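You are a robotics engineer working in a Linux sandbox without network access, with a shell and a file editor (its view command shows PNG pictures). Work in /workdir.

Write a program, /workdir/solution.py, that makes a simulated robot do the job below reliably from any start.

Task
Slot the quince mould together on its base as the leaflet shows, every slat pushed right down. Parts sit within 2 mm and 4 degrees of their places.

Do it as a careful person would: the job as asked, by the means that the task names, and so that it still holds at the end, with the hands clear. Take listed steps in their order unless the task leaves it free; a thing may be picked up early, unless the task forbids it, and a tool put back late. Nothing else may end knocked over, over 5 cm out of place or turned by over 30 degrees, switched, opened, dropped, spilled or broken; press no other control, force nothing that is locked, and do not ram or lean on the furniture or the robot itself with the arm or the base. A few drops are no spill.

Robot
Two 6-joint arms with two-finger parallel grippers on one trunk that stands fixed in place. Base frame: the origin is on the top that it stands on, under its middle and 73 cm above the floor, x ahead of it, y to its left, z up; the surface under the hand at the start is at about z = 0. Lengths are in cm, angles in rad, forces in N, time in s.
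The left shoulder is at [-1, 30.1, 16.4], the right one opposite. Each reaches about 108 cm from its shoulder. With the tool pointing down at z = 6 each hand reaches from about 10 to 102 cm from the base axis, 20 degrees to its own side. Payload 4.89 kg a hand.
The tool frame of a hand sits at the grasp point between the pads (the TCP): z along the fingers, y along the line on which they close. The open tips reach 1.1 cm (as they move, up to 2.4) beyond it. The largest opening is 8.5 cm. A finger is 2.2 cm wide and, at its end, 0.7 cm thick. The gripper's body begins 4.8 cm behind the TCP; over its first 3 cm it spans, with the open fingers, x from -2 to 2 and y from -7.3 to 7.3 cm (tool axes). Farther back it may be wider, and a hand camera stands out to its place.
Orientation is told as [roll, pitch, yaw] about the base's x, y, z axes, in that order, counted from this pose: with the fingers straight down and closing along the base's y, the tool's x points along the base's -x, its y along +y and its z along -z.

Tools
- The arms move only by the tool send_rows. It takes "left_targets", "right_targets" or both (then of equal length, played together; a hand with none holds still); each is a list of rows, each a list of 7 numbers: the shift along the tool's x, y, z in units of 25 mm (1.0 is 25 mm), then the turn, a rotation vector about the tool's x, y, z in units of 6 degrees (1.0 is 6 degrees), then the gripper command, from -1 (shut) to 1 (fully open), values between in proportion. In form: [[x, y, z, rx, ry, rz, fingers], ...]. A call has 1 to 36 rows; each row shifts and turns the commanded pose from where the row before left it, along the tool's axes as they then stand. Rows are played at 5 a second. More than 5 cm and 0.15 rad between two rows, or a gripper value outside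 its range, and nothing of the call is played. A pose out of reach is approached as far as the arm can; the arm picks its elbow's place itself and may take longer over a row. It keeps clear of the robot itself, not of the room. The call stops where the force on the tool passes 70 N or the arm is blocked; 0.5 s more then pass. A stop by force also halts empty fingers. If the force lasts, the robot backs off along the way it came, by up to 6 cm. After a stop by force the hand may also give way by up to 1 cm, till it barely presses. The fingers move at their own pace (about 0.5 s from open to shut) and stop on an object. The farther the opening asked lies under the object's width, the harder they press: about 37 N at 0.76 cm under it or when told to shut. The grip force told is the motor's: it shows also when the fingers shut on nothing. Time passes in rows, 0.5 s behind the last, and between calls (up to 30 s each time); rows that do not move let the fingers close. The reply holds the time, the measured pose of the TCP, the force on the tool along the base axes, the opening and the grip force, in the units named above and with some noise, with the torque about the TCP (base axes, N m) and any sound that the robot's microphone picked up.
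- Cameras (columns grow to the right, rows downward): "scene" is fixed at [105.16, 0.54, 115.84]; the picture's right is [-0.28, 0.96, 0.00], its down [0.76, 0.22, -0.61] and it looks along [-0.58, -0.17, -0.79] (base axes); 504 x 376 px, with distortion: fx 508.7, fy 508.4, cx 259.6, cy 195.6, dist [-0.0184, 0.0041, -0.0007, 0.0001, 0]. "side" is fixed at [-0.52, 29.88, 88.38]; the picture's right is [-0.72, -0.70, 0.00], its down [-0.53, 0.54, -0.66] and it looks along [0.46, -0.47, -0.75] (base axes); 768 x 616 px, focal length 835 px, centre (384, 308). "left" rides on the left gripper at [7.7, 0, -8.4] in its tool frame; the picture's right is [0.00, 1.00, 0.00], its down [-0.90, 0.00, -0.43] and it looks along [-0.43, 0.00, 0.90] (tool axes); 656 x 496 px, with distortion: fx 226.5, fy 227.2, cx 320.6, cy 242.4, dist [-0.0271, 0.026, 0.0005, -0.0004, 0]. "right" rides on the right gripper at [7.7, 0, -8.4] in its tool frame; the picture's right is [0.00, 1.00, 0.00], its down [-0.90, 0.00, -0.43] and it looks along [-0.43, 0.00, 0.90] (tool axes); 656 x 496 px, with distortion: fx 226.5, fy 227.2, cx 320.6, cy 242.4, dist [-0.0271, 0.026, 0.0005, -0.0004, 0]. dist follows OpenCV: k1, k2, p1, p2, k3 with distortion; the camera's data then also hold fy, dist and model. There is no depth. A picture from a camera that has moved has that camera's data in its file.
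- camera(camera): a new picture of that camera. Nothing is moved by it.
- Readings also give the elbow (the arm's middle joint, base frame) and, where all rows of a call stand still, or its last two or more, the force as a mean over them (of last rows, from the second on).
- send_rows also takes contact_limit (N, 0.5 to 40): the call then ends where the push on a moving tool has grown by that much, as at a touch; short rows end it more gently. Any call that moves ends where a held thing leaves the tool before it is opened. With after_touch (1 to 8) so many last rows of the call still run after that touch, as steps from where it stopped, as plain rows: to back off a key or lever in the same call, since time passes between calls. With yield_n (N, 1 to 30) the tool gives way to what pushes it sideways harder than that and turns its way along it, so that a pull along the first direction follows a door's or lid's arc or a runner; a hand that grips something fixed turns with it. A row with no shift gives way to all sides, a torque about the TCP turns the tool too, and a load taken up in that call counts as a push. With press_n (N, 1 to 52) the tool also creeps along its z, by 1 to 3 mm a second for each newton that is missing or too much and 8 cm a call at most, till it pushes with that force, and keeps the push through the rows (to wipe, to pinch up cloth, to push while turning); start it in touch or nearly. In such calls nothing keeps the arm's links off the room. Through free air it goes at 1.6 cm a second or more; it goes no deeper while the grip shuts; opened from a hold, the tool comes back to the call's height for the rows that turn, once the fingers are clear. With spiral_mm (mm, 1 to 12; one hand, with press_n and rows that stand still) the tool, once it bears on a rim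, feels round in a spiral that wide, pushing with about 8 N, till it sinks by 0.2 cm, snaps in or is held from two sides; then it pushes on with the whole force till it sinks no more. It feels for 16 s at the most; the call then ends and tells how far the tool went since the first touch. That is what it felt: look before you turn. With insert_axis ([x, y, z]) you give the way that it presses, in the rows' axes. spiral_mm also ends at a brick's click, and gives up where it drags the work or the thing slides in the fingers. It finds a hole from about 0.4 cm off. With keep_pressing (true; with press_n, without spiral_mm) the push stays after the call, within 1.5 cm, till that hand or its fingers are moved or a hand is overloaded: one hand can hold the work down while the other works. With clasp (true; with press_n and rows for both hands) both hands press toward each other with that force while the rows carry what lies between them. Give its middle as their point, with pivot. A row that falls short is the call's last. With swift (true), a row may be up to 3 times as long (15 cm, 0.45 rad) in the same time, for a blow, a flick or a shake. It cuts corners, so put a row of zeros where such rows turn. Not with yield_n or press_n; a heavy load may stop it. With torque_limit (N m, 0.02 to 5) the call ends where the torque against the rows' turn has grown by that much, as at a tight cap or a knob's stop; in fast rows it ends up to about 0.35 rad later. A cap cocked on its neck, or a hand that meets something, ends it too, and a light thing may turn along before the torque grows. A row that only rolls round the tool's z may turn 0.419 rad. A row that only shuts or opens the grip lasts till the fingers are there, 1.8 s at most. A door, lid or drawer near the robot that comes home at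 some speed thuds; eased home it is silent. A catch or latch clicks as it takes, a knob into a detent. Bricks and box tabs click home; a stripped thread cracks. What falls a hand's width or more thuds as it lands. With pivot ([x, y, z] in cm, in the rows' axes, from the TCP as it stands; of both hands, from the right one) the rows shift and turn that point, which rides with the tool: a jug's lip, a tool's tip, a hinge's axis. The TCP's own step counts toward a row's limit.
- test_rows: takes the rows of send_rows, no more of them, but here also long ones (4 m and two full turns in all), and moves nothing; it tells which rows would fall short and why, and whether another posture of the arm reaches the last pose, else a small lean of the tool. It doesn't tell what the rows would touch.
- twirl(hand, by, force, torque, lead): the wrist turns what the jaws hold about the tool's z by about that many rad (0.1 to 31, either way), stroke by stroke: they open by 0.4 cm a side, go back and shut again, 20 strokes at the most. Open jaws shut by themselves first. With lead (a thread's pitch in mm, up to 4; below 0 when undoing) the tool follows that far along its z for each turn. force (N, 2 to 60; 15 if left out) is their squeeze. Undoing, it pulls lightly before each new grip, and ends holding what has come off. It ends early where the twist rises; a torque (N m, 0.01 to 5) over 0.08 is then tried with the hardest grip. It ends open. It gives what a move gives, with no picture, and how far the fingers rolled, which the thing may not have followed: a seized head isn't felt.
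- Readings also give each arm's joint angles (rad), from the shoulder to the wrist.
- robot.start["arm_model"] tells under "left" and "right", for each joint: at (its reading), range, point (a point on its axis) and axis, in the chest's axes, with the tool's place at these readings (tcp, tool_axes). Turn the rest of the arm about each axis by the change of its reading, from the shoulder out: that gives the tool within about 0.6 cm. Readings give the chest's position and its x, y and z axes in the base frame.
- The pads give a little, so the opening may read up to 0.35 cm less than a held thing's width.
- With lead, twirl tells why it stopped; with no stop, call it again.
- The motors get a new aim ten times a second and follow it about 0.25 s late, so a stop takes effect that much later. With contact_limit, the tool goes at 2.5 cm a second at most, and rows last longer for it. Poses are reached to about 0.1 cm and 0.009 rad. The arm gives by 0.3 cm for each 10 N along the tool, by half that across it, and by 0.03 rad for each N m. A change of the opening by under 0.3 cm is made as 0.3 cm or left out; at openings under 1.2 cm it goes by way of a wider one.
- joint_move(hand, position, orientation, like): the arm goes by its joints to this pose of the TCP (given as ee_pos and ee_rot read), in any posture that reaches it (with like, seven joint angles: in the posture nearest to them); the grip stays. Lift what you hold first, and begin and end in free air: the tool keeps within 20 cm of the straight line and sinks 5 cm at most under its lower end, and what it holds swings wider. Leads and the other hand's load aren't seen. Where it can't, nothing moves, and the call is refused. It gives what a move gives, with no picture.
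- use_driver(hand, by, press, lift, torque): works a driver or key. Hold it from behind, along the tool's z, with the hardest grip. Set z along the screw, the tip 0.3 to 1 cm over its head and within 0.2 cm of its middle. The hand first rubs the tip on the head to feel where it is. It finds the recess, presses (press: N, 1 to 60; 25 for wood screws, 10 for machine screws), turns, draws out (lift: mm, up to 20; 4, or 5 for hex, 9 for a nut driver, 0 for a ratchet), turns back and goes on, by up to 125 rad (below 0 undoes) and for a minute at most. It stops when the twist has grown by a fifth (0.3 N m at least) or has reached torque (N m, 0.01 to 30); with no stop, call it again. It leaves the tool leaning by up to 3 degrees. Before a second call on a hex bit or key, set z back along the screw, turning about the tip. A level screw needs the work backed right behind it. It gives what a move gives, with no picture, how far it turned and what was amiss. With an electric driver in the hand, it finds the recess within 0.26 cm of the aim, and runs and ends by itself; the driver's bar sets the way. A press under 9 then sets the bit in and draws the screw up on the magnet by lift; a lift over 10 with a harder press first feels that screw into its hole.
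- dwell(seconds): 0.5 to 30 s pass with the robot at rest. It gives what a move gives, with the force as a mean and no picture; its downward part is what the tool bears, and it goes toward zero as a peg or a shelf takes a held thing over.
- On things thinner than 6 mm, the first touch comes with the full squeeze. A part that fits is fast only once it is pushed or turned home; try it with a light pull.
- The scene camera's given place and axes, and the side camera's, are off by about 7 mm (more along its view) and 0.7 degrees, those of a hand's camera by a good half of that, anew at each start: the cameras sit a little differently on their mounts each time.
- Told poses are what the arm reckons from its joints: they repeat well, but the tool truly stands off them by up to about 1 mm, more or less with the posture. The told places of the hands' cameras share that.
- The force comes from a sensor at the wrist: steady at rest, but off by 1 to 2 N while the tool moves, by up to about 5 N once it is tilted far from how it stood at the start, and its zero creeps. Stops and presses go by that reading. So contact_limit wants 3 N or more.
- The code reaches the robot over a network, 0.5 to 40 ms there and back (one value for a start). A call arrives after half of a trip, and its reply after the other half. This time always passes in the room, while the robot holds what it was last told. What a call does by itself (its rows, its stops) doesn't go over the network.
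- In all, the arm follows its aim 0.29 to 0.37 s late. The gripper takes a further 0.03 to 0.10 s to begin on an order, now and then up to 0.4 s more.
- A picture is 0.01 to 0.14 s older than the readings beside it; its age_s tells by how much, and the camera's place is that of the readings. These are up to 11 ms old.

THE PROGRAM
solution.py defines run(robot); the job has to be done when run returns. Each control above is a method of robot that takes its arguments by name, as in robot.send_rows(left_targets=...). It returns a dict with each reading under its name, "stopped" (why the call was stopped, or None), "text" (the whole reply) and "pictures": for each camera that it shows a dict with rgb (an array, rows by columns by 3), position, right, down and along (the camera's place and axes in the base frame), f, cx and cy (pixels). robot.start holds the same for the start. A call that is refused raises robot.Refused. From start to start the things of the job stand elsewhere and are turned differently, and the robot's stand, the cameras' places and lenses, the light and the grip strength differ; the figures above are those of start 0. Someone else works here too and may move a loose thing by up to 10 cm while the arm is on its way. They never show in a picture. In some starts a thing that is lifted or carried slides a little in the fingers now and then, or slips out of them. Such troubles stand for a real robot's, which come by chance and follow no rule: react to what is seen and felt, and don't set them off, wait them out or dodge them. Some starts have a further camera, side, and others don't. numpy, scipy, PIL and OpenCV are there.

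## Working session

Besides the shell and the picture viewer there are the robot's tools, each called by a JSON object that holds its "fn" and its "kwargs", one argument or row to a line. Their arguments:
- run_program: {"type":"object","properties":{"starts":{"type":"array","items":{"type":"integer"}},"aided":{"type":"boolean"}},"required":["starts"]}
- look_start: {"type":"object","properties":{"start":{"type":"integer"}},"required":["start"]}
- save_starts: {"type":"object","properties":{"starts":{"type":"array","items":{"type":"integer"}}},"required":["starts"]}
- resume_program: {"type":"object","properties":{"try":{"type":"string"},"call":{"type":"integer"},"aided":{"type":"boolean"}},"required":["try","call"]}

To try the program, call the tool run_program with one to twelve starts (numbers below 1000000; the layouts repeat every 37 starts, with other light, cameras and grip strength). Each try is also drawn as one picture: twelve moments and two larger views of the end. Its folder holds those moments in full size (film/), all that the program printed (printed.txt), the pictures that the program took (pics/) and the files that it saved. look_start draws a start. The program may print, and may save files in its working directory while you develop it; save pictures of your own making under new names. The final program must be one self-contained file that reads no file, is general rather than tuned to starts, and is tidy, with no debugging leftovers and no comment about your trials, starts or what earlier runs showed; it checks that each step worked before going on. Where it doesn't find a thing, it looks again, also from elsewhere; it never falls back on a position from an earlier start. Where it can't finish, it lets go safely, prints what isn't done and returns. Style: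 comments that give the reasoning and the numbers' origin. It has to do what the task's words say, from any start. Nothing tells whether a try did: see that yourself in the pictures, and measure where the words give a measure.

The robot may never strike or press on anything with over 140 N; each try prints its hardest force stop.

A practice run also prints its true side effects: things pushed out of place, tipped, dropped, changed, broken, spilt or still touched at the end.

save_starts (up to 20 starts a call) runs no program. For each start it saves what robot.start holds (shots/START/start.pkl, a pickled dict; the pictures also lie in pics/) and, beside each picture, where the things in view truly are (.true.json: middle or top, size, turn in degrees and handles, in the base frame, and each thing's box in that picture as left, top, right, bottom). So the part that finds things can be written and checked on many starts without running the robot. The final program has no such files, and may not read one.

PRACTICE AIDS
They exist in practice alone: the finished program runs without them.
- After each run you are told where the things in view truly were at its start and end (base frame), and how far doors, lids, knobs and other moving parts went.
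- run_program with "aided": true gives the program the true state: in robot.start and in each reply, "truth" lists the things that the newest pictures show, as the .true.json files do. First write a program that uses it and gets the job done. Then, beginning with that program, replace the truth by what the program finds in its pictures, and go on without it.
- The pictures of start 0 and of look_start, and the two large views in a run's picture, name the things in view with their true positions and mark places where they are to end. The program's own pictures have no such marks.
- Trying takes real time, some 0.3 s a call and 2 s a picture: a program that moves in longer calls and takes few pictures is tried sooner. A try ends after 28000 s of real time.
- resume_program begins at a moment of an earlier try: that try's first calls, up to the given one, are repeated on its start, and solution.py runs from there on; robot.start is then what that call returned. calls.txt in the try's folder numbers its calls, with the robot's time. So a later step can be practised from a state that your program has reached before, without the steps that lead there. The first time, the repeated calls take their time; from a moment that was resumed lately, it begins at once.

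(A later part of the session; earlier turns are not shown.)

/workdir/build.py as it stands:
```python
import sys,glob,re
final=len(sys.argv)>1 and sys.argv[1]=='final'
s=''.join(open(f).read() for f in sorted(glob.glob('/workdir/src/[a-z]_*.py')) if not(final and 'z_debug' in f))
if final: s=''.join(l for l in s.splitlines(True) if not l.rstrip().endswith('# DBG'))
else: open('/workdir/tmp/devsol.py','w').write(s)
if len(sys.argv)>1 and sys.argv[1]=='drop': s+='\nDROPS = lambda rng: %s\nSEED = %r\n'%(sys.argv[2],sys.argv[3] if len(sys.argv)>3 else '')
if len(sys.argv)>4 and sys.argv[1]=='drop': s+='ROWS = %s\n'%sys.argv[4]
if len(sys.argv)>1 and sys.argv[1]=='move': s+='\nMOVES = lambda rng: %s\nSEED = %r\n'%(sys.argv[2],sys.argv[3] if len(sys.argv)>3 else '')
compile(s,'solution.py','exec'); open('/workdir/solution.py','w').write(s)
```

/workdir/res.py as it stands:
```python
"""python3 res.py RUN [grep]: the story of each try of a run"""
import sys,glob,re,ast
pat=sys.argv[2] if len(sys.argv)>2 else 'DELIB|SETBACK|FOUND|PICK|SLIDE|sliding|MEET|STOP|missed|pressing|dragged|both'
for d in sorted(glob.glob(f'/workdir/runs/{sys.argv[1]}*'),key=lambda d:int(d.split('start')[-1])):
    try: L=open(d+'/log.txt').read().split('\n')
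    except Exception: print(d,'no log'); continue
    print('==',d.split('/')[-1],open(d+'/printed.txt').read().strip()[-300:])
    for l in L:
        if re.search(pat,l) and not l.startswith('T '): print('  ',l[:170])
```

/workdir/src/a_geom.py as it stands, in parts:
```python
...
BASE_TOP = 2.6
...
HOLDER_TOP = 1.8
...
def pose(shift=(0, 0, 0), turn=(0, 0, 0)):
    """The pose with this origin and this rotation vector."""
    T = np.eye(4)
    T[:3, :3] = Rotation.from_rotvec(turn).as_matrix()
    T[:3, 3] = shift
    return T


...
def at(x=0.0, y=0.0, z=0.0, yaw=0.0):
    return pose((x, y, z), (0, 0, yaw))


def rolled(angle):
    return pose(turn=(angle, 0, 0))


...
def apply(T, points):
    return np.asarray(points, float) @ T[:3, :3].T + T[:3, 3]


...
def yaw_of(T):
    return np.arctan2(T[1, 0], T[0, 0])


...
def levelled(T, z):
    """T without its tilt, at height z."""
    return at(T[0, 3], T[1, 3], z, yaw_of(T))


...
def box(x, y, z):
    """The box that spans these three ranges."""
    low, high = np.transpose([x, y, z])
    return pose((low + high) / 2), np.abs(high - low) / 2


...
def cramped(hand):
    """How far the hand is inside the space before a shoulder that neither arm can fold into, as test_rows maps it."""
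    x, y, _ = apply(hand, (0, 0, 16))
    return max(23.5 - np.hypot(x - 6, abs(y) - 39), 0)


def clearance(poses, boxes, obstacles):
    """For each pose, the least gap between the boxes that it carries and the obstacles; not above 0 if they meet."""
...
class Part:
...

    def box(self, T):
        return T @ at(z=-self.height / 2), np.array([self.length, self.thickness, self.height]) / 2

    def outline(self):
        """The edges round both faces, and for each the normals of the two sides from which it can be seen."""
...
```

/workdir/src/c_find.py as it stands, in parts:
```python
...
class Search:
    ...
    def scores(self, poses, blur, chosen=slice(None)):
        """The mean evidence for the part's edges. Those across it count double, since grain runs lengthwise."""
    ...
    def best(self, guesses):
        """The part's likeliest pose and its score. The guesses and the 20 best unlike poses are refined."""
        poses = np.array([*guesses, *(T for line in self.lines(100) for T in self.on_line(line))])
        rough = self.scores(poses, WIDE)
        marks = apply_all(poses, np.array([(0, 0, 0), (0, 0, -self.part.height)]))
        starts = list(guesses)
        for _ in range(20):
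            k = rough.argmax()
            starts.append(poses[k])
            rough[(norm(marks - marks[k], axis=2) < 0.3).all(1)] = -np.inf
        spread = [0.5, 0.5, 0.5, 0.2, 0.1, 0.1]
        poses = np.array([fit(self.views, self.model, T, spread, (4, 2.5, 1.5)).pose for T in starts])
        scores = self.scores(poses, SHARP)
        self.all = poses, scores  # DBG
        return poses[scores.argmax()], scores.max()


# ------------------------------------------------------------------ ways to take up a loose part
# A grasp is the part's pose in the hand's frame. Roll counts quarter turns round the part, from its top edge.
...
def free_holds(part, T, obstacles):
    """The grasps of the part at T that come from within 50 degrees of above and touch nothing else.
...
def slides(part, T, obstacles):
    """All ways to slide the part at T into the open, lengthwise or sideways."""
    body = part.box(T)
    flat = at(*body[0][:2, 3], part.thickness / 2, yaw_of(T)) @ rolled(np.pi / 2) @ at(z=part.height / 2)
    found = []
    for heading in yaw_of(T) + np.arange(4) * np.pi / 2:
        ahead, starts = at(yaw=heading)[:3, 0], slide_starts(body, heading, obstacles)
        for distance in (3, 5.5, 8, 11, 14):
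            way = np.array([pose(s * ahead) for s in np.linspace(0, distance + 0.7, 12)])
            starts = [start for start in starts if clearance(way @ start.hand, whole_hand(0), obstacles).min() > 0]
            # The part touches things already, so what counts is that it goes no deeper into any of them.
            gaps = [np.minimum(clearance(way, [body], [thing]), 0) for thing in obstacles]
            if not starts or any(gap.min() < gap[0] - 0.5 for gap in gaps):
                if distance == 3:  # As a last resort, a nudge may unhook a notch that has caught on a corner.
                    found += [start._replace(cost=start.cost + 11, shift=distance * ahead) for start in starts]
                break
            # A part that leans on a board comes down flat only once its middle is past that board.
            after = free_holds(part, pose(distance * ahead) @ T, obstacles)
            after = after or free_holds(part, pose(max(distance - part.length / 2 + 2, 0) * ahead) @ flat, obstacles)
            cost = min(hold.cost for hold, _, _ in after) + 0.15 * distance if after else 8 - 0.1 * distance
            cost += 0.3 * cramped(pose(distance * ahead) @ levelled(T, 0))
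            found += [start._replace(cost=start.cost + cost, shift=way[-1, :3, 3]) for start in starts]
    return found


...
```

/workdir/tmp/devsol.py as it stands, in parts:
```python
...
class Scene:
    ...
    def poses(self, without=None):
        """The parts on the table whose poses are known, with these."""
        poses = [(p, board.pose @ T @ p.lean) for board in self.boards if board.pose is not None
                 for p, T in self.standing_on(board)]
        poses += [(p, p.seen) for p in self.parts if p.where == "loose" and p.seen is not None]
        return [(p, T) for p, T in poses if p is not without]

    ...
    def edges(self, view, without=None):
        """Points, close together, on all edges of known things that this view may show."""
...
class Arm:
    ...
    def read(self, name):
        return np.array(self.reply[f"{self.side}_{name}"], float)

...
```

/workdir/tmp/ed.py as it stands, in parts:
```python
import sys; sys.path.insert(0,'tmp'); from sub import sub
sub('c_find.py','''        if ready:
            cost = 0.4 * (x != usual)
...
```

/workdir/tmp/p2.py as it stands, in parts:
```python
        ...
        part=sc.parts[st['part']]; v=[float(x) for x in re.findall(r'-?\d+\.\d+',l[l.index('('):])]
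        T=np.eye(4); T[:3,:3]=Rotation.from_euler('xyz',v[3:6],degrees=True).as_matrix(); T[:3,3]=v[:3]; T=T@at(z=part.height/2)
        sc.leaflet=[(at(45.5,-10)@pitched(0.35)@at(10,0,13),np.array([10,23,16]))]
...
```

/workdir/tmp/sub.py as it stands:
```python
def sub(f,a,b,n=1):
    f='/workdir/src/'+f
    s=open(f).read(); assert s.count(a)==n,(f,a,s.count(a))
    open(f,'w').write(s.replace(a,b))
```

```bash
cd /workdir && python3 - <<'EOF'
import sys
sys.path.insert(0,'tmp')
from sub import sub
sub('c_find.py', '''            # A part that leans on a board comes down flat only once its middle is past that board.
            after = free_holds(part, pose(distance * ahead) @ T, obstacles)
            after = after or free_holds(part, pose(max(distance - part.length / 2 + 2, 0) * ahead) @ flat, obstacles)
            cost = min(hold.cost for hold, _, _ in after) + 0.15 * distance if after else 8 - 0.1 * distance
            cost += 0.3 * cramped(pose(distance * ahead) @ levelled(T, 0))
''', '''            # A part that leans on something lies flat once it is past that.
            shift = pose(distance * ahead)
            past = clearance(shift[None], [part.box(flat)], obstacles)[0] > -0.05
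            after = free_holds(part, shift @ (flat if past else T), obstacles)
            cost = min(hold.cost for hold, _, _ in after) + 0.15 * distance if after else 8 - 0.1 * distance
            cost += 0.3 * cramped(shift @ levelled(T, 0))
''')
sub('c_find.py', '''        self.all = poses, scores  # DBG
        return poses[scores.argmax()], scores.max()
''', '''        self.all = poses, scores  # DBG
        # A part that lies flat may seem up to 2 mm too low, where its edges blur into its shadow's.
        T = poses[scores.argmax()]
        return at(z=max(-apply(T, self.edges[:, :3])[:, 2].min(), 0)) @ T, scores.max()
''')
EOF
sed -i 's|T=T@at(z=part.height/2)$|T=T@at(z=part.height/2); T=at(z=max(-apply(T,part.outline()[0][:,:3])[:,2].min(),0))@T|' tmp/p2.py
python3 tmp/p2.py 036_start74 036_start75 036_start77 2>&1 | head -70; ls runs | tr '\n' ' ' | tail -c 1500
```

```text
036_start74 1 first thin slat [  33.51  -24.68    0.21   91.8     0.7  -179.9 ] holds [] ways 12 3s
     4.6 True (33.51 -24.67 3.46 | 0.0 0.0 -89.9) [-6.2   -0.011]
     7.7 False (24.21 -24.70 2.60 | 0.0 0.0 0.1) [3.7   0.006]
036_start74 2 first thin slat [ 27.16 -24.61   0.11 -91.2    0.1   -0.5 ] holds [(np.float64(1.3), '(23.56 -24.54 2.30 | -1.2 0.1 -0.5)')] ways 48 4s
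     2.4 False (36.26 -24.69 2.60 | 0.0 0.0 89.5) [-6.2    0.054]
     7.2 False (17.86 -24.53 2.60 | 0.0 0.0 -0.5) [ 8.7   -0.076]
036_start74 3 first thin slat [ 26.85 -24.57   0.13  91.2   -0.1  179.6 ] holds [(np.float64(0.7), '(24.45 -24.51 2.30 | -1.2 0.1 -0.4)')] ways 49 4s
     2.7 False (35.95 -24.63 2.60 | 0.0 0.0 89.6) [-6.2    0.043]
     7.2 False (17.55 -24.51 2.60 | 0.0 0.0 -0.4) [ 8.7   -0.061]
036_start74 4 first thin slat [ 28.95 -24.56   0.1  -90.3    0.4    0.2 ] holds [] ways 43 5s
     2.3 False (38.05 -24.53 2.60 | 0.0 0.0 -89.8) [-3.7   -0.013]
     7.5 False (19.65 -24.59 2.60 | 0.0 0.0 0.2) [6.2   0.022]
036_start75 2 first thin slat [  32.86  -29.49    3.68   37.2     0.1  -168.8 ] holds [] ways 66 6s
     2.6 False (42.14 -28.47 4.40 | 0.0 0.0 11.2) [-8.534 -1.69 ]
     3.5 True (32.59 -28.16 8.17 | 0.0 0.0 11.2) [ 0.719 -3.63 ]
036_start75 3 first thin slat [ 25.31 -32.42   2.03 -89.    -0.6   11.5 ] holds [(np.float64(3.0), '(23.58 -32.81 4.00 | 1.0 16.6 11.8)')] ways 76 6s
     5.2 False (34.42 -30.57 4.40 | 0.0 0.0 11.5) [-6.076 -1.236]
     5.3 False (22.98 -29.02 4.40 | 0.0 0.0 11.5) [ 0.738 -3.626]
036_start75 4 first thin slat [  22.42  -33.01    1.6    89.1    11.1  -168.4 ] holds [(np.float64(8.5), '(20.51 -33.42 2.59 | 0.9 6.1 11.9)')] ways 60 4s
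     5.8 False (31.43 -31.16 4.40 | 0.0 0.0 11.6) [-3.624 -0.744]
     10.9 False (21.54 -28.70 2.60 | 0.0 0.0 11.6) [ 0.744 -3.624]
036_start75 5 first thin slat [  20.14  -33.46    1.36   88.2     8.9  -168.4 ] holds [(np.float64(3.8), '(23.02 -32.89 2.46 | -1.8 -8.3 -167.9)')] ways 39 3s
     6.2 False (29.25 -31.59 4.40 | 0.0 0.0 11.6) [-3.624 -0.744]
     6.9 False (19.26 -29.15 2.60 | 0.0 0.0 11.6) [ 0.744 -3.624]
036_start77 0 first thin slat [  36.94  -25.72    1.55 -133.4     0.2     3.5 ] holds [] ways 24 5s
     8.8 True (36.93 -25.51 4.71 | 0.0 0.0 3.5) [-11.678  -0.714]
     11.2 False (27.66 -26.29 4.40 | 0.0 0.0 3.5) [2.994 0.183]
036_start77 1 first thin slat [  29.    -25.95    1.44 -130.8     0.2     3.3 ] holds [(np.float64(5.8), '(26.75 -28.49 3.81 | 49.2 0.2 3.3)')] ways 126 7s
     7.0 False (38.28 -25.41 4.40 | 0.0 0.0 3.3) [-6.19  -0.357]
     7.4 False (19.72 -26.49 4.40 | 0.0 0.0 3.3) [8.686 0.501]
036_start77 2 first thin slat [  29.54  -26.15    1.42 -129.6    -0.1     3.1 ] holds [] ways 105 6s
     7.1 False (38.83 -25.65 4.40 | 0.0 0.0 3.1) [-11.683  -0.633]
     7.4 False (20.25 -26.65 4.40 | 0.0 0.0 3.1) [8.687 0.47 ]
036_start77 3 first thin slat [  26.41  -25.13    1.01 -117.7     0.      3.2 ] holds [] ways 48 3s
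     3.4 False (35.44 -25.43 4.40 | 0.0 0.0 -86.8) [-6.19  -0.346]
     11.0 False (26.64 -29.32 2.60 | 0.0 0.0 3.2) [-0.167  2.995]
12_start22 012_start23 012_start24 012_start25 012_start26 012_start30 012_start32 012_start36 013_start0 013_start1 013_start10 013_start11 013_start2 013_start3 013_start4 013_start5 013_start6 013_start7 013_start8 013_start9 014_start0 014_start11 014_start5 014_start6 015_start6 016_start6 017_start6 018_start6 019_start6 020_start6 021_start0 021_start1 021_start2 021_start3 021_start4 021_start6 021_start7 021_start8 022_start7 023_start10 023_start12 023_start13 023_start15 023_start16 023_start9 024_start37 024_start38 024_start39 024_start40 024_start41 024_start42 024_start43 024_start44 024_start45 024_start46 024_start47 024_start48 025_start37 025_start40 025_start43 025_start46 025_start6 025_start9 026_start9 027_start9 028_start9 029_start9 030_start11 030_start12 030_start13 030_start14 030_start15 030_start16 030_start17 030_start18 030_start19 030_start20 031_start13 031_start14 031_start21 031_start22 031_start23 031_start24 031_start25 031_start26 032_start49 032_start50 032_start51 032_start52 032_start53 032_start54 032_start55 032_start56 032_start57 032_start58 032_start59 032_start60 033_start61 033_start62 033_start63 033_start64 033_start65 033_start66 033_start67 033_start68 033_start69 033_start70 033_start71 033_start72 034_start73 034_start74 034_start75 034_start76 034_start77 034_start78 034_start79 034_start80 034_start81 034_start82 034_start83 034_start84 035_start76 036_start74 036_start75 036_start76 036_start77 036_start79 037_start74 
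```

```bash
cd /workdir && python3 - <<'EOF'
import sys
sys.path.insert(0,'tmp')
from sub import sub
sub('a_geom.py', '''    def box(self, T):
        return T @ at(z=-self.height / 2)''', '''    def flat(self, T, ground=0.0):
        """The pose that is nearest to T of those in which it lies flat on ground of that height."""
        x, y, _ = apply(T, (0, 0, -self.height / 2))
        middle = at(x, y, ground + self.thickness / 2, yaw_of(T)) @ rolled(np.copysign(np.pi / 2, T[2, 1]))
        return middle @ at(z=self.height / 2)

    def box(self, T):
        return T @ at(z=-self.height / 2)''')
sub('c_find.py', '''        # A part that lies flat may seem up to 2 mm too low, where its edges blur into its shadow's.
        T = poses[scores.argmax()]
        return at(z=max(-apply(T, self.edges[:, :3])[:, 2].min(), 0)) @ T, scores.max()
''', '''        T, corners = poses[scores.argmax()], self.part.corners
        # A part that lies flat may seem up to 3 mm off its ground, as its edges blur into those of its shadow.
        for flat in [self.part.flat(T, ground) for ground in (0, HOLDER_TOP, BASE_TOP)]:
            if np.abs(apply(flat, corners) - apply(T, corners)).max() < 0.3:
                return flat, scores.max()
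        return T, scores.max()
''')
sub('c_find.py', '''    body = part.box(T)
    flat = at(*body[0][:2, 3], part.thickness / 2, yaw_of(T)) @ rolled(np.pi / 2) @ at(z=part.height / 2)
    found = []
''', '''    body, flat = part.box(T), part.flat(T)
    found = []
''')
EOF
python3 - <<'EOF'
import re
s=open('/workdir/tmp/p2.py').read()
s=s.replace("; T=at(z=max(-apply(T,part.outline()[0][:,:3])[:,2].min(),0))@T","; T=([Q for Q in [part.flat(T,g) for g in (0,1.8,2.6)] if np.abs(apply(Q,part.corners)-apply(T,part.corners)).max()<0.3]+[T])[0]")
open('/workdir/tmp/p2.py','w').write(s)
EOF
python3 tmp/p2.py 036_start74 2>&1 | head -20; ls -la runs/037_start74; python3 res.py 037 | head -30
```

```text
036_start74 1 first thin slat [  33.51  -24.68    0.21   91.8     0.7  -179.9 ] holds [] ways 12 3s
     4.6 True (33.51 -24.68 3.30 | 0.0 0.0 -89.9) [-6.2   -0.011]
     7.7 False (24.21 -24.70 2.60 | 0.0 0.0 0.1) [3.7   0.006]
036_start74 2 first thin slat [ 27.16 -24.61   0.11 -91.2    0.1   -0.5 ] holds [(np.float64(1.5), '(23.56 -24.58 2.23 | 0.0 0.0 -0.5)')] ways 48 4s
     2.4 False (36.16 -24.69 2.60 | 0.0 0.0 89.5) [-6.2    0.054]
     7.2 False (17.86 -24.53 2.60 | 0.0 0.0 -0.5) [ 8.7   -0.076]
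036_start74 3 first thin slat [ 26.85 -24.57   0.13  91.2   -0.1  179.6 ] holds [(np.float64(0.8), '(24.45 -24.55 2.23 | 0.0 -0.0 -0.4)')] ways 49 4s
     2.7 False (35.85 -24.63 2.60 | 0.0 0.0 89.6) [-6.2    0.043]
     7.2 False (17.55 -24.51 2.60 | 0.0 0.0 -0.4) [ 8.7   -0.061]
036_start74 4 first thin slat [ 28.95 -24.56   0.1  -90.3    0.4    0.2 ] holds [] ways 43 5s
     2.3 False (37.95 -24.53 2.60 | 0.0 0.0 -89.8) [-3.7   -0.013]
     7.5 False (19.65 -24.59 2.60 | 0.0 0.0 0.2) [6.2   0.022]
total 1544
drwxr-xr-x   4 agent agent    4096 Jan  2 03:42 .
drwxr-xr-x 164 agent agent    4096 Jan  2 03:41 ..
-rw-r--r--   1 agent agent   12454 Jan  1  1970 calls.txt
-rw-r--r--   1 agent agent  327687 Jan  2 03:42 far_scene.png
drwxr-xr-x   2 agent agent    4096 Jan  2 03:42 film
-rw-r--r--   1 agent agent 1113659 Jan  1  1970 film.png
drwxr-xr-x   2 agent agent    4096 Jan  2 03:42 pics
-rw-r--r--   1 agent agent    1491 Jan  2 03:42 printed.txt
-rw-r--r--   1 agent agent   96602 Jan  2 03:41 solution.py
/workdir/runs/037_start74 no log
```

```bash
cd /workdir && cat runs/037_start74/printed.txt; tail -5 runs/037_start74/calls.txt; diff runs/037_start74/solution.py solution.py | head -20; tail -25 runs/037_start74/solution.py
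```

```text
right, lean 0 .15 .3 .5
   -18 b...  ....  ....  ....  ....
   -24 bbbb  bbb.  b...  ....  ....
   -30 bbbb  bbbb  bbb.  b...  ....
   -36 bbbb  bbbb  bbbb  bb..  b...
   -42 bbbb  bbbb  bbb.  bb..  b...
left, yaws; right at (52.00 -52.00 30.00 | 0.0 0.0 0.0)[  2.99 -39.5   58.71]
   -18 oooo  oooo  o..o  ....  ....
   -24 oooo  oooo  oooo  oooo  ..o.
   -30 oooo  oooo  oooo  oooo  ..o.
   -36 oooo  oooo  oooo  oooo  ..o.
   -42 oooo  oooo  oooo  oooo  ....
left, yaws; right at (52.00 -52.00 48.00 | 0.0 0.0 0.0)[  4.79 -40.49  58.89]
   -18 oooo  oooo  o..o  ....  ....
   -24 oooo  oooo  oooo  oooo  ..o.
   -30 oooo  oooo  oooo  oooo  ..o.
   -36 oooo  oooo  oooo  oooo  ..o.
   -42 oooo  oooo  oooo  oooo  oooo
left, yaws; right at (42.00 -68.00 30.00 | 0.0 0.0 0.0)[  2.57 -36.2   58.38]
   -18 ...o  ...o  ...o  ...o  ....
   -24 oooo  oooo  oooo  oooo  ..oo
   -30 oooo  oooo  oooo  oooo  oooo
   -36 oooo  oooo  oooo  oooo  oooo
   -42 oooo  oooo  oooo  oooo  oooo
left, yaws; right at (28.00 -78.00 30.00 | 0.0 0.0 0.0)[  4.7 -33.1  57.9]
   -18 ....  ....  ....  ....  ....
   -24 ...o  o.oo  oooo  ..oo  ...o
   -30 oooo  oooo  oooo  oooo  oooo
   -36 oooo  oooo  oooo  oooo  oooo
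   -42 oooo  oooo  oooo  oooo  oooo
left, yaws; right at (28.00 -78.00 48.00 | 0.0 0.0 0.0)[  5.2  -35.27  58.41]
   -18 ....  ....  ....  ....  ....
   -24 ...o  o.oo  oooo  ..oo  ...o
   -30 oooo  oooo  oooo  oooo  oooo
   -36 oooo  oooo  oooo  oooo  oooo
   -42 oooo  oooo  oooo  oooo  oooo
604 20.9 s test_rows
605 20.9 s test_rows
606 20.9 s test_rows
607 20.9 s test_rows
608 20.9 s camera
154,155c154,156
<     fingers = [box((-wide, wide), (s * y, s * (y + thick)), (z + low, z + high)) for s in (-1, 1)
<                for wide, thick, low, high in ((1.15, 0.9, 0, 1), (1.15, 1.45, 1, 4.2), (1.9, 3.2, 4.2, 6.2))]
---
>     links = (1.15, 0.9, 0, 1), (1.15, 1.45, 1, 4.2), (1.9, 3.2, 4.2, 6.2), (1.4, 4.8 - 0.2 * opening, 5.2, 7)
>     fingers = [box((-wide, wide), (s * y, s * (y + thick)), (z + low, z + high))
>                for wide, thick, low, high in links for s in (-1, 1)]
164a166,171
> def cramped(hand):
>     """How far the hand is inside the space before a shoulder that neither arm can fold into, as test_rows maps it."""
>     x, y, _ = apply(hand, (0, 0, 16))
>     return max(23.5 - np.hypot(x - 6, abs(y) - 39), 0)
> 
> 
912,913d918
<         if x * pitch < 0 and not ready:
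<             continue  # It would lean into the other hand's way.
918a924
>             cost += 0.8 * (x * pitch < 0)  # It leans into the other hand's way.
943c949
    def hooked(self, goal, z=CARRY_Z, **how):
        import sys
        if self.held is not None and sys._getframe(1).f_code.co_name == "approach" and self.held not in carried:
            carried.append(self.held)
            armed[0] = len(carried) - 1 in plan
        return travel(self, goal, z, **how)
    carried = []
    Arm.travel = hooked
    _run(R())

def run(robot):
    job = Job(robot); L, R = job.arms
    for arm in job.arms: arm.travel(arm.rest, SURVEY_Z + 8, opening=0)
    def short(arm, goals):
        t = robot.test_rows(**arm.targets(arm.rows(goals, 10, 0.4)))["text"]
        return "." if "short" not in t else "o" if "other arm" in t else "b" if "body" in t else "x"
    def table(arm, tag, poses):
        print(tag)
        for y in (-18, -24, -30, -36, -42):
            print("  ", y, "  ".join("".join(short(arm, arm.route(at(x, y, 2.6) @ Q, SEARCH_Z)) for Q in poses) for x in (12, 16, 20, 24, 28)))
    yaws = [at(yaw=a) for a in (-2.6, -1.4, 0, 1.4)]
    table(R, "right, lean 0 .15 .3 .5", [pitched(a) for a in (0, 0.15, 0.3, 0.5)])
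    for park in (at(52, -52, 30), at(52, -52, 48), at(42, -68, 30), at(28, -78, 30), at(28, -78, 48)):
        R.go(park); table(L, "left, yaws; right at " + fmt(park) + str(R.read("elbow")), yaws)
    for c in ("scene",): cv2.imwrite("far_%s.png" % c, robot.camera(camera=c)["pictures"][c]["rgb"][..., ::-1])
```

```bash
cd /workdir && cp -r src tmp/src_v7 && python3 build.py drop "rng.sample(range(7),2)" c7a "(3,7)" && echo ok
```

```text
ok
```

{"fn": "run_program", "kwargs": {
  "starts": [74,75,77,73,78,80],
  "aided": true
}}

```text
start 74: the program ran to its end; ended at 660 s after 508 calls; force stops 0; side effects: none; picture: runs/038_start74/film.png
truly, at the start (base frame, cm): mould base middle [35.1, -8.9, 1.3], turned -87.0 degrees; side rail middle [32.6, 21.2, 3.4], turned 0.0 degrees; middle rail middle [32.6, 16.4, 3.4], turned 0.0 degrees; side rail middle [32.6, 11.6, 3.4], turned 0.0 degrees; end slat middle [34.3, -29.6, 3.1], turned 0.0 degrees; thin slat middle [34.4, -34.4, 3.1], turned 0.0 degrees; thin slat middle [34.4, -39.2, 3.1], turned 0.0 degrees; end slat middle [34.4, -44.0, 3.1], turned 0.0 degrees; mould leaflet middle [55.5, -10.0, 13.3], turned -90.0 degrees; slat holder middle [34.4, -36.8, 0.9], turned -90.0 degrees; rail holder middle [32.6, 16.4, 0.9], turned -90.0 degrees
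truly, at the end (base frame, cm): mould base middle [35.1, -8.9, 1.3], turned -87.0 degrees; side rail middle [40.7, -8.6, 4.5], turned -87.0 degrees; middle rail middle [35.1, -8.8, 4.5], turned -87.0 degrees; side rail middle [29.5, -9.1, 4.5], turned -87.0 degrees; end slat middle [34.3, -29.6, 3.1], turned 0.0 degrees; thin slat middle [17.5, -24.7, 0.3], turned 1.0 degrees; thin slat middle [34.4, -39.2, 3.1], turned 0.0 degrees; end slat middle [34.4, -44.0, 3.1], turned 0.0 degrees; slat holder middle [34.4, -36.8, 0.9], turned -90.0 degrees
Not done: the first thin slat lies where no hand can get at it. Not in place: first thin slat, second thin slat, first end slat, second end slat.

start 75: the program ran to its end; ended at 964 s after 522 calls; force stops 0; side effects: none; picture: runs/038_start75/film.png
truly, at the start (base frame, cm): mould base middle [34.0, -6.6, 1.3], turned -82.0 degrees; side rail middle [32.6, 21.2, 3.4], turned 0.0 degrees; middle rail middle [32.6, 16.4, 3.4], turned 0.0 degrees; side rail middle [32.6, 11.6, 3.4], turned 0.0 degrees; end slat middle [32.4, -28.1, 3.1], turned 11.0 degrees; thin slat middle [33.3, -32.8, 3.1], turned 11.0 degrees; thin slat middle [34.2, -37.5, 3.1], turned 11.0 degrees; end slat middle [35.1, -42.3, 3.1], turned 11.0 degrees; mould leaflet middle [56.2, -12.1, 13.3], turned -91.0 degrees; slat holder middle [33.8, -35.2, 0.9], turned -79.0 degrees; rail holder middle [32.6, 16.4, 0.9], turned -90.0 degrees
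truly, at the end (base frame, cm): mould base middle [34.0, -6.5, 1.3], turned -82.0 degrees; side rail middle [39.5, -5.7, 4.5], turned -82.0 degrees; middle rail middle [34.0, -6.5, 4.5], turned -82.0 degrees; side rail middle [28.5, -7.3, 4.5], turned -82.0 degrees; end slat middle [32.7, 2.7, 4.9], turned 8.0 degrees; thin slat middle [33.6, -3.4, 4.9], turned -172.0 degrees; thin slat middle [34.4, -9.5, 4.9], turned 8.0 degrees; end slat middle [35.3, -15.8, 4.9], turned 8.0 degrees; slat holder middle [33.8, -35.3, 0.9], turned -79.0 degrees

start 77: the program ran to its end; ended at 516 s after 312 calls; force stops 0; side effects: none; picture: runs/038_start77/film.png
truly, at the start (base frame, cm): mould base middle [33.7, -8.5, 1.3], turned 69.0 degrees; side rail middle [37.1, 21.4, 3.4], turned 2.0 degrees; middle rail middle [37.2, 16.6, 3.4], turned 2.0 degrees; side rail middle [37.4, 11.8, 3.4], turned 2.0 degrees; end slat middle [37.1, -28.6, 3.1], turned 3.0 degrees; thin slat middle [37.4, -33.3, 3.1], turned 3.0 degrees; thin slat middle [37.6, -38.1, 3.1], turned 3.0 degrees; end slat middle [37.9, -42.9, 3.1], turned 3.0 degrees; mould leaflet middle [61.4, -8.5, 13.3], turned -89.0 degrees; slat holder middle [37.5, -35.7, 0.9], turned -87.0 degrees; rail holder middle [37.2, 16.6, 0.9], turned -88.0 degrees
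truly, at the end (base frame, cm): mould base middle [33.7, -8.5, 1.3], turned 69.0 degrees; side rail middle [28.5, -6.6, 4.5], turned 69.0 degrees; middle rail middle [33.7, -8.6, 4.5], turned 69.0 degrees; side rail middle [38.9, -10.6, 4.5], turned 69.0 degrees; end slat middle [37.1, -28.6, 3.1], turned 3.0 degrees; thin slat middle [17.7, -25.0, 0.3], turned 3.0 degrees; thin slat middle [37.6, -38.2, 3.1], turned 3.0 degrees; end slat middle [37.9, -43.0, 3.1], turned 3.0 degrees; slat holder middle [37.5, -35.8, 0.9], turned -87.0 degrees
Not done: the first thin slat lies where no hand can get at it. Not in place: first thin slat, second thin slat, first end slat, second end slat.

start 73: the program ran to its end; ended at 543 s after 338 calls; force stops 0; side effects: none; picture: runs/038_start73/film.png
truly, at the start (base frame, cm): mould base middle [26.6, -11.7, 1.3], turned -154.0 degrees; side rail middle [32.0, 21.1, 3.4], turned 0.0 degrees; middle rail middle [32.0, 16.3, 3.4], turned 0.0 degrees; side rail middle [32.1, 11.5, 3.4], turned 0.0 degrees; end slat middle [34.0, -29.8, 3.1], turned 0.0 degrees; thin slat middle [34.0, -34.6, 3.1], turned 0.0 degrees; thin slat middle [34.0, -39.4, 3.1], turned 0.0 degrees; end slat middle [34.0, -44.2, 3.1], turned 0.0 degrees; mould leaflet middle [55.5, -10.0, 13.3], turned -90.0 degrees; slat holder middle [34.0, -37.0, 0.9], turned -90.0 degrees; rail holder middle [32.0, 16.3, 0.9], turned -90.0 degrees
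truly, at the end (base frame, cm): mould base middle [26.5, -11.7, 1.3], turned -154.0 degrees; side rail middle [24.0, -6.7, 4.5], turned 26.0 degrees; middle rail middle [26.5, -11.7, 4.5], turned 26.0 degrees; side rail middle [29.0, -16.7, 4.5], turned 26.0 degrees; end slat middle [18.1, -15.8, 4.9], turned -64.0 degrees; thin slat middle [23.7, -13.1, 4.9], turned -63.0 degrees; thin slat middle [29.2, -10.3, 4.9], turned -64.0 degrees; end slat middle [34.8, -7.6, 4.9], turned -63.0 degrees; slat holder middle [34.0, -37.0, 0.9], turned -90.0 degrees

start 78: the program ran to its end; ended at 634 s after 362 calls; force stops 0; side effects: none; picture: runs/038_start78/film.png
truly, at the start (base frame, cm): mould base middle [28.5, -5.3, 1.3], turned -17.0 degrees; side rail middle [32.6, 21.2, 3.4], turned 0.0 degrees; middle rail middle [32.6, 16.4, 3.4], turned 0.0 degrees; side rail middle [32.6, 11.6, 3.4], turned 0.0 degrees; end slat middle [34.7, -29.0, 3.1], turned 3.0 degrees; thin slat middle [35.0, -33.8, 3.1], turned 3.0 degrees; thin slat middle [35.2, -38.6, 3.1], turned 3.0 degrees; end slat middle [35.5, -43.4, 3.1], turned 3.0 degrees; mould leaflet middle [55.9, -12.0, 13.3], turned -89.0 degrees; slat holder middle [35.1, -36.2, 0.9], turned -87.0 degrees; rail holder middle [32.6, 16.4, 0.9], turned -90.0 degrees
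truly, at the end (base frame, cm): mould base middle [28.4, -5.3, 1.3], turned -17.0 degrees; side rail middle [30.1, 0.0, 4.5], turned -17.0 degrees; middle rail middle [28.4, -5.3, 4.5], turned -17.0 degrees; side rail middle [26.8, -10.7, 4.5], turned -17.0 degrees; end slat middle [19.6, -2.6, 4.9], turned 73.0 degrees; thin slat middle [25.5, -4.4, 4.9], turned 73.0 degrees; thin slat middle [31.5, -6.2, 4.9], turned 73.0 degrees; end slat middle [37.4, -8.0, 4.9], turned 73.0 degrees; slat holder middle [35.1, -36.2, 0.9], turned -87.0 degrees

start 80: the program ran to its end; ended at 971 s after 520 calls; force stops 0; side effects: none; picture: runs/038_start80/film.png
truly, at the start (base frame, cm): mould base middle [27.8, -9.1, 1.3], turned -124.0 degrees; side rail middle [32.6, 21.2, 3.4], turned 0.0 degrees; middle rail middle [32.6, 16.4, 3.4], turned 0.0 degrees; side rail middle [32.6, 11.6, 3.4], turned 0.0 degrees; end slat middle [32.7, -29.1, 3.1], turned -1.0 degrees; thin slat middle [32.6, -33.9, 3.1], turned -1.0 degrees; thin slat middle [32.5, -38.7, 3.1], turned -1.0 degrees; end slat middle [32.4, -43.5, 3.1], turned -1.0 degrees; mould leaflet middle [55.5, -20.7, 13.3], turned -89.0 degrees; rail holder middle [32.6, 16.4, 0.9], turned -90.0 degrees; slat holder middle [32.6, -36.3, 0.9], turned -91.0 degrees
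truly, at the end (base frame, cm): mould base middle [27.8, -9.1, 1.3], turned -124.0 degrees; side rail middle [23.1, -6.0, 4.5], turned 56.0 degrees; middle rail middle [27.8, -9.2, 4.5], turned 56.0 degrees; side rail middle [32.4, -12.3, 4.5], turned 56.0 degrees; end slat middle [22.5, -16.8, 4.9], turned -34.0 degrees; thin slat middle [26.0, -11.7, 4.9], turned -34.0 degrees; thin slat middle [29.5, -6.6, 4.9], turned -34.0 degrees; end slat middle [33.0, -1.5, 4.9], turned -34.0 degrees; mould leaflet middle [55.5, -20.7, 13.3], turned -89.0 degrees; slat holder middle [32.6, -36.2, 0.9], turned -91.0 degrees
```

```bash
cd /workdir && for s in 74 77; do echo == $s; grep -E "SETBACK|FOUND|PICK|SLIDE|MEET|STOP|DELIB" runs/038_start$s/log.txt | cut -c1-170; grep -c "no reach" runs/038_start$s/log.txt; done; grep -E "no reach|FOUND" runs/038_start77/log.txt | cut -c1-170 | tail -50 | awk 'NR%3==0'
```

```text
== 74
DELIBERATE DROP at row 7 of 16
STOP 146.8 deliberate
SETBACK Setback('the second side rail slipped out of the fingers')
FOUND second side rail [34, 35, 36, 37, 38, 39] (34.62 8.10 2.76 | 85.9 -1.5 -16.5) 0.177
PICK left roll -1 (-6.20 1.61 -2.60 | -90.0 0.0 0.0) at (28.67 9.98 4.20 | -4.1 -1.5 -16.5) 7.0 0.83
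MEET left (21.80 1.14 26.14 | -45.0 0.0 0.0) taker roll 0 (0.00 0.00 -0.66 | 0.0 0.0 0.0) (28.00 -1.37 26.37 | 45.0 0.0 0.0)
DELIBERATE DROP at row 6 of 13
STOP 304.9 deliberate
SETBACK Setback('the first thin slat slipped out of the fingers')
FOUND first thin slat [57, 58, 59, 60, 61, 62] (39.71 -10.44 6.95 | -163.7 5.8 -85.8) 0.019
FOUND first thin slat [63, 64, 65, 66, 67, 68] (34.26 -24.52 0.17 | 86.9 -1.0 -179.6) 0.092
FOUND first thin slat [69, 70, 71, 72, 73, 74] (34.26 -24.49 0.14 | -88.3 1.1 0.4) 0.122
SLIDE right True (34.27 -24.50 3.14 | 0.0 0.0 -89.6) [-8.7   -0.065  0.   ] 5.3
FOUND first thin slat [76, 77, 78, 79, 80, 81] (25.58 -24.57 0.30 | -90.0 0.0 0.6) 0.159
SLIDE right False (34.58 -24.48 2.60 | 0.0 0.0 -89.4) [-6.2   -0.062  0.   ] 3.1
FOUND first thin slat [83, 84, 85, 86, 87] (20.20 -24.66 0.08 | -92.5 0.2 0.6) 0.221
SLIDE right False (29.30 -24.56 2.60 | 0.0 0.0 -89.4) [-3.7   -0.039  0.   ] 5.5
FOUND first thin slat [89, 90, 91, 92, 93] (17.49 -24.69 0.05 | 92.7 -0.3 -179.4) 0.226
172
== 77
DELIBERATE DROP at row 6 of 11
STOP 177.2 deliberate
SETBACK Setback('the first thin slat slipped out of the fingers')
FOUND first thin slat [33, 34, 35, 36, 37, 38] (39.78 -25.56 1.50 | 132.3 -1.0 -176.8) 0.107
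SLIDE right False (49.06 -25.04 4.40 | 0.0 0.0 3.2) [-8.686 -0.488 -0.   ] 7.4
FOUND first thin slat [40, 41, 42, 43, 44, 45] (31.79 -26.03 1.54 | -132.5 0.2 3.4) 0.12
SLIDE right False (41.07 -25.47 4.40 | 0.0 0.0 3.4) [-11.679  -0.701   0.   ] 4.8
FOUND first thin slat [47, 48, 49, 50, 51, 52] (25.47 -24.87 0.71 | -105.6 -0.5 3.1) 0.166
SLIDE right False (35.10 -25.15 2.60 | 0.0 0.0 -86.9) [-6.191 -0.338  0.   ] 3.9
FOUND first thin slat [54, 55, 56, 57, 58] (20.73 -24.95 0.02 | 92.7 0.1 -177.2) 0.215
SLIDE right False (29.76 -25.31 2.60 | 0.0 0.0 -87.2) [-3.695 -0.183 -0.   ] 5.6
FOUND first thin slat [60, 61, 62, 63, 64] (17.78 -25.09 0.00 | 92.1 -0.2 -177.0) 0.232
60
  no reach right (14.73 -26.05 17.00 | 0.0 0.0 3.0) (row 3: the arm would meet the robot's body; short by 1.7 cm and 0.0 r
  no reach left (15.03 -26.04 17.00 | 0.0 0.0 -87.0) (row 11: the arm would meet the other arm; short by 9.6 cm and 0.175 r
  no reach right (14.77 -26.85 17.00 | 0.0 0.0 3.0) (row 5: the arm would meet the robot's body; short by 7.3 cm and 0.0 r
  no reach left (15.07 -26.84 17.00 | 0.0 0.0 -87.0) (row 10: the arm would meet the other arm; short by 0.8 cm and 0.017 r
  no reach right (12.27 -26.98 17.00 | 0.0 0.0 3.0) (row 5: the arm would meet the robot's body; short by 7.3 cm and 0.0 r
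  no reach left (12.57 -26.97 17.00 | 0.0 0.0 -87.0) (row 10: the arm would meet the other arm; short by 0.8 cm and 0.017 r
  no reach right (23.98 -24.76 17.00 | 0.0 0.0 -87.0) (row 8: the arm would meet the robot's body; short by 6.0 cm and 0.0 r
  no reach left (21.48 -24.89 17.00 | 0.0 0.0 3.0) (row 11: the arm would meet the other arm; short by 7.3 cm and 0.0 rad
  no reach right (17.59 -21.39 17.00 | 0.0 0.0 3.0) (row 7: the arm would meet the robot's body; short by 3.4 cm and 0.0 r
  no reach left (17.59 -21.39 17.00 | 0.0 0.0 -87.0) (row 11: the arm would meet the other arm; short by 6.5 cm and 0.122 r
  no reach right (14.09 -25.27 17.00 | 0.0 0.0 -87.0) (row 8: the arm would meet the robot's body; short by 6.0 cm and 0.0 r
  no reach left (11.59 -25.40 17.00 | 0.0 0.0 3.0) (row 11: the arm would meet the other arm; short by 7.3 cm and 0.0 rad
  no reach right (9.10 -25.53 17.00 | 0.0 0.0 3.0) (row 7: the arm would meet the robot's body; short by 3.4 cm and 0.0 r
  no reach left (9.10 -25.53 17.00 | 0.0 0.0 -87.0) (row 11: the arm would meet the other arm; short by 6.5 cm and 0.122 r
  no reach right (6.10 -25.69 17.00 | 0.0 0.0 -87.0) (row 8: the arm would meet the robot's body; short by 6.0 cm and 0.0 r
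  no reach left (3.10 -25.84 17.00 | 0.0 0.0 3.0) (row 11: the arm would meet the other arm; short by 7.3 cm and 0.0 rad
```

```bash
cd /workdir && awk '/FOUND first thin slat \[76/{p=1} /FOUND first thin slat \[89/{p=0} p' runs/038_start74/log.txt | grep -E "no reach|FOUND|SLIDE" | cut -c1-150 | head -70
```

```text
FOUND first thin slat [76, 77, 78, 79, 80, 81] (25.58 -24.57 0.30 | -90.0 0.0 0.6) 0.159
  no reach right (23.18 -24.59 2.23 | 0.0 0.0 0.6) (row 6: the arm would meet the robot's body; short by 1.4 cm and 0.0 r
  no reach right (23.18 -24.59 2.38 | 0.0 0.0 0.6) (row 6: the arm would meet the robot's body; short by 1.3 cm and 0.0 r
  no reach right (21.98 -24.61 2.23 | 0.0 0.0 0.6) (row 6: the arm would meet the robot's body; short by 2.3 cm and 0.0 r
  no reach left (23.18 -24.59 2.38 | 0.0 0.0 0.6) (row 11: the arm would meet the other arm; short by 3.4 cm and 0.0 rad
  no reach left (23.18 -24.59 2.23 | 0.0 0.0 0.6) (row 11: the arm would meet the other arm; short by 3.4 cm and 0.0 rad
  no reach right (21.98 -24.61 2.38 | 0.0 0.0 0.6) (row 9: the arm would meet the robot's body; short by 2.1 cm and 0.0 r
  no reach left (23.18 -24.59 2.38 | 0.0 0.0 -179.4) (row 11: the arm would meet the other arm; short by 1.4 cm and 0.052 r
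  no reach left (23.18 -24.59 2.23 | 0.0 0.0 -179.4) (row 11: the arm would meet the other arm; short by 1.4 cm and 0.052 r
  no reach right (23.18 -24.59 2.23 | 0.0 0.0 -179.4) (row 11: joint 6 at its end (1 is at the shoulder); short by 1.8 cm an
  no reach right (23.18 -24.59 2.38 | 0.0 0.0 -179.4) (row 11: joint 6 at its end (1 is at the shoulder); short by 1.8 cm an
  no reach left (21.98 -24.61 2.23 | 0.0 0.0 0.6) (row 11: the arm would meet the other arm; short by 3.7 cm and 0.0 rad
  no reach left (21.98 -24.61 2.38 | 0.0 0.0 0.6) (row 11: the arm would meet the other arm; short by 3.7 cm and 0.0 rad
  no reach left (21.98 -24.61 2.23 | 0.0 0.0 -179.4) (row 11: the arm would meet the other arm; short by 2.6 cm and 0.122 r
  no reach left (21.98 -24.61 2.38 | 0.0 0.0 -179.4) (row 11: the arm would meet the other arm; short by 2.6 cm and 0.122 r
  no reach right (21.98 -24.61 2.23 | 0.0 0.0 -179.4) (row 11: joint 6 at its end (1 is at the shoulder); short by 1.9 cm an
  no reach right (21.98 -24.61 2.38 | 0.0 0.0 -179.4) (row 11: joint 6 at its end (1 is at the shoulder); short by 1.9 cm an
SLIDE right False (34.58 -24.48 2.60 | 0.0 0.0 -89.4) [-6.2   -0.062  0.   ] 3.1
FOUND first thin slat [83, 84, 85, 86, 87] (20.20 -24.66 0.08 | -92.5 0.2 0.6) 0.221
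  no reach right (17.10 -24.69 17.00 | 0.0 0.0 0.6) (row 4: the arm would meet the robot's body; short by 5.7 cm and 0.0 r
  no reach left (17.10 -24.69 17.00 | 0.0 0.0 0.6) (row 10: the arm would meet the other arm; short by 2.5 cm and 0.0 rad
  no reach right (17.40 -24.69 17.00 | 0.0 0.0 -89.4) (row 6: the arm would meet the robot's body; short by 5.7 cm and 0.279
  no reach left (17.40 -24.69 17.00 | 0.0 0.0 -89.4) (row 11: the arm would meet the other arm; short by 8.0 cm and 0.175 r
  no reach right (17.09 -23.89 17.00 | 0.0 0.0 0.6) (row 6: the arm would meet the robot's body; short by 6.0 cm and 0.0 r
  no reach left (17.09 -23.89 17.00 | 0.0 0.0 0.6) (row 10: the arm would meet the other arm; short by 1.9 cm and 0.0 rad
  no reach right (17.11 -25.49 17.00 | 0.0 0.0 0.6) (row 6: the arm would meet the robot's body; short by 7.4 cm and 0.0 r
  no reach left (17.11 -25.49 17.00 | 0.0 0.0 0.6) (row 10: the arm would meet the other arm; short by 3.3 cm and 0.0 rad
  no reach right (17.12 -26.29 17.00 | 0.0 0.0 0.6) (row 6: the arm would meet the robot's body; short by 7.7 cm and 0.0 r
  no reach left (17.12 -26.29 17.00 | 0.0 0.0 0.6) (row 10: the arm would meet the other arm; short by 3.9 cm and 0.0 rad
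  no reach right (17.41 -25.49 17.00 | 0.0 0.0 -89.4) (row 6: the arm would meet the robot's body; short by 5.9 cm and 0.297
  no reach left (17.41 -25.49 17.00 | 0.0 0.0 -89.4) (row 11: the arm would meet the other arm; short by 8.7 cm and 0.192 r
  no reach right (17.39 -23.89 17.00 | 0.0 0.0 -89.4) (row 6: the arm would meet the robot's body; short by 5.7 cm and 0.262
  no reach left (17.39 -23.89 17.00 | 0.0 0.0 -89.4) (row 11: the arm would meet the other arm; short by 7.4 cm and 0.157 r
  no reach right (17.42 -26.29 17.00 | 0.0 0.0 -89.4) (row 6: the arm would meet the robot's body; short by 5.8 cm and 0.297
  no reach left (17.42 -26.29 17.00 | 0.0 0.0 -89.4) (row 11: the arm would meet the other arm; short by 9.4 cm and 0.192 r
  no reach right (14.60 -24.72 17.00 | 0.0 0.0 0.6) (row 6: the arm would meet the robot's body; short by 6.8 cm and 0.0 r
  no reach left (14.60 -24.72 17.00 | 0.0 0.0 0.6) (row 10: the arm would meet the other arm; short by 2.5 cm and 0.0 rad
  no reach right (14.90 -24.71 17.00 | 0.0 0.0 -89.4) (row 6: the arm would meet the robot's body; short by 5.7 cm and 0.279
  no reach left (14.90 -24.71 17.00 | 0.0 0.0 -89.4) (row 11: the arm would meet the other arm; short by 8.0 cm and 0.175 r
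  no reach right (14.61 -25.52 17.00 | 0.0 0.0 0.6) (row 6: the arm would meet the robot's body; short by 7.4 cm and 0.0 r
  no reach left (14.61 -25.52 17.00 | 0.0 0.0 0.6) (row 10: the arm would meet the other arm; short by 3.3 cm and 0.0 rad
  no reach right (14.59 -23.92 17.00 | 0.0 0.0 0.6) (row 6: the arm would meet the robot's body; short by 6.0 cm and 0.0 r
  no reach left (14.59 -23.92 17.00 | 0.0 0.0 0.6) (row 10: the arm would meet the other arm; short by 1.9 cm and 0.0 rad
  no reach right (14.89 -23.91 17.00 | 0.0 0.0 -89.4) (row 6: the arm would meet the robot's body; short by 5.7 cm and 0.262
  no reach left (14.89 -23.91 17.00 | 0.0 0.0 -89.4) (row 11: the arm would meet the other arm; short by 7.4 cm and 0.157 r
  no reach right (14.62 -26.32 17.00 | 0.0 0.0 0.6) (row 6: the arm would meet the robot's body; short by 7.7 cm and 0.0 r
  no reach left (14.62 -26.32 17.00 | 0.0 0.0 0.6) (row 10: the arm would meet the other arm; short by 3.9 cm and 0.0 rad
  no reach right (14.91 -25.51 17.00 | 0.0 0.0 -89.4) (row 6: the arm would meet the robot's body; short by 5.9 cm and 0.297
  no reach left (14.91 -25.51 17.00 | 0.0 0.0 -89.4) (row 11: the arm would meet the other arm; short by 8.7 cm and 0.192 r
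  no reach right (14.92 -26.31 17.00 | 0.0 0.0 -89.4) (row 6: the arm would meet the robot's body; short by 5.8 cm and 0.297
  no reach left (14.92 -26.31 17.00 | 0.0 0.0 -89.4) (row 11: the arm would meet the other arm; short by 9.4 cm and 0.192 r
  no reach right (26.40 -24.58 17.00 | 0.0 0.0 0.6) (row 8: the arm would meet the robot's body; short by 6.0 cm and 0.0 r
  no reach left (26.40 -24.58 17.00 | 0.0 0.0 0.6) (row 11: the arm would meet the other arm; short by 5.7 cm and 0.0 rad
  no reach right (26.40 -24.58 17.00 | 0.0 0.0 -89.4) (row 9: the arm would meet the robot's body; short by 2.6 cm and 0.0 r
  no reach left (26.40 -24.58 17.00 | 0.0 0.0 -89.4) (row 11: the arm would meet the other arm; short by 6.1 cm and 0.14 ra
SLIDE right False (29.30 -24.56 2.60 | 0.0 0.0 -89.4) [-3.7   -0.039  0.   ] 5.5
```

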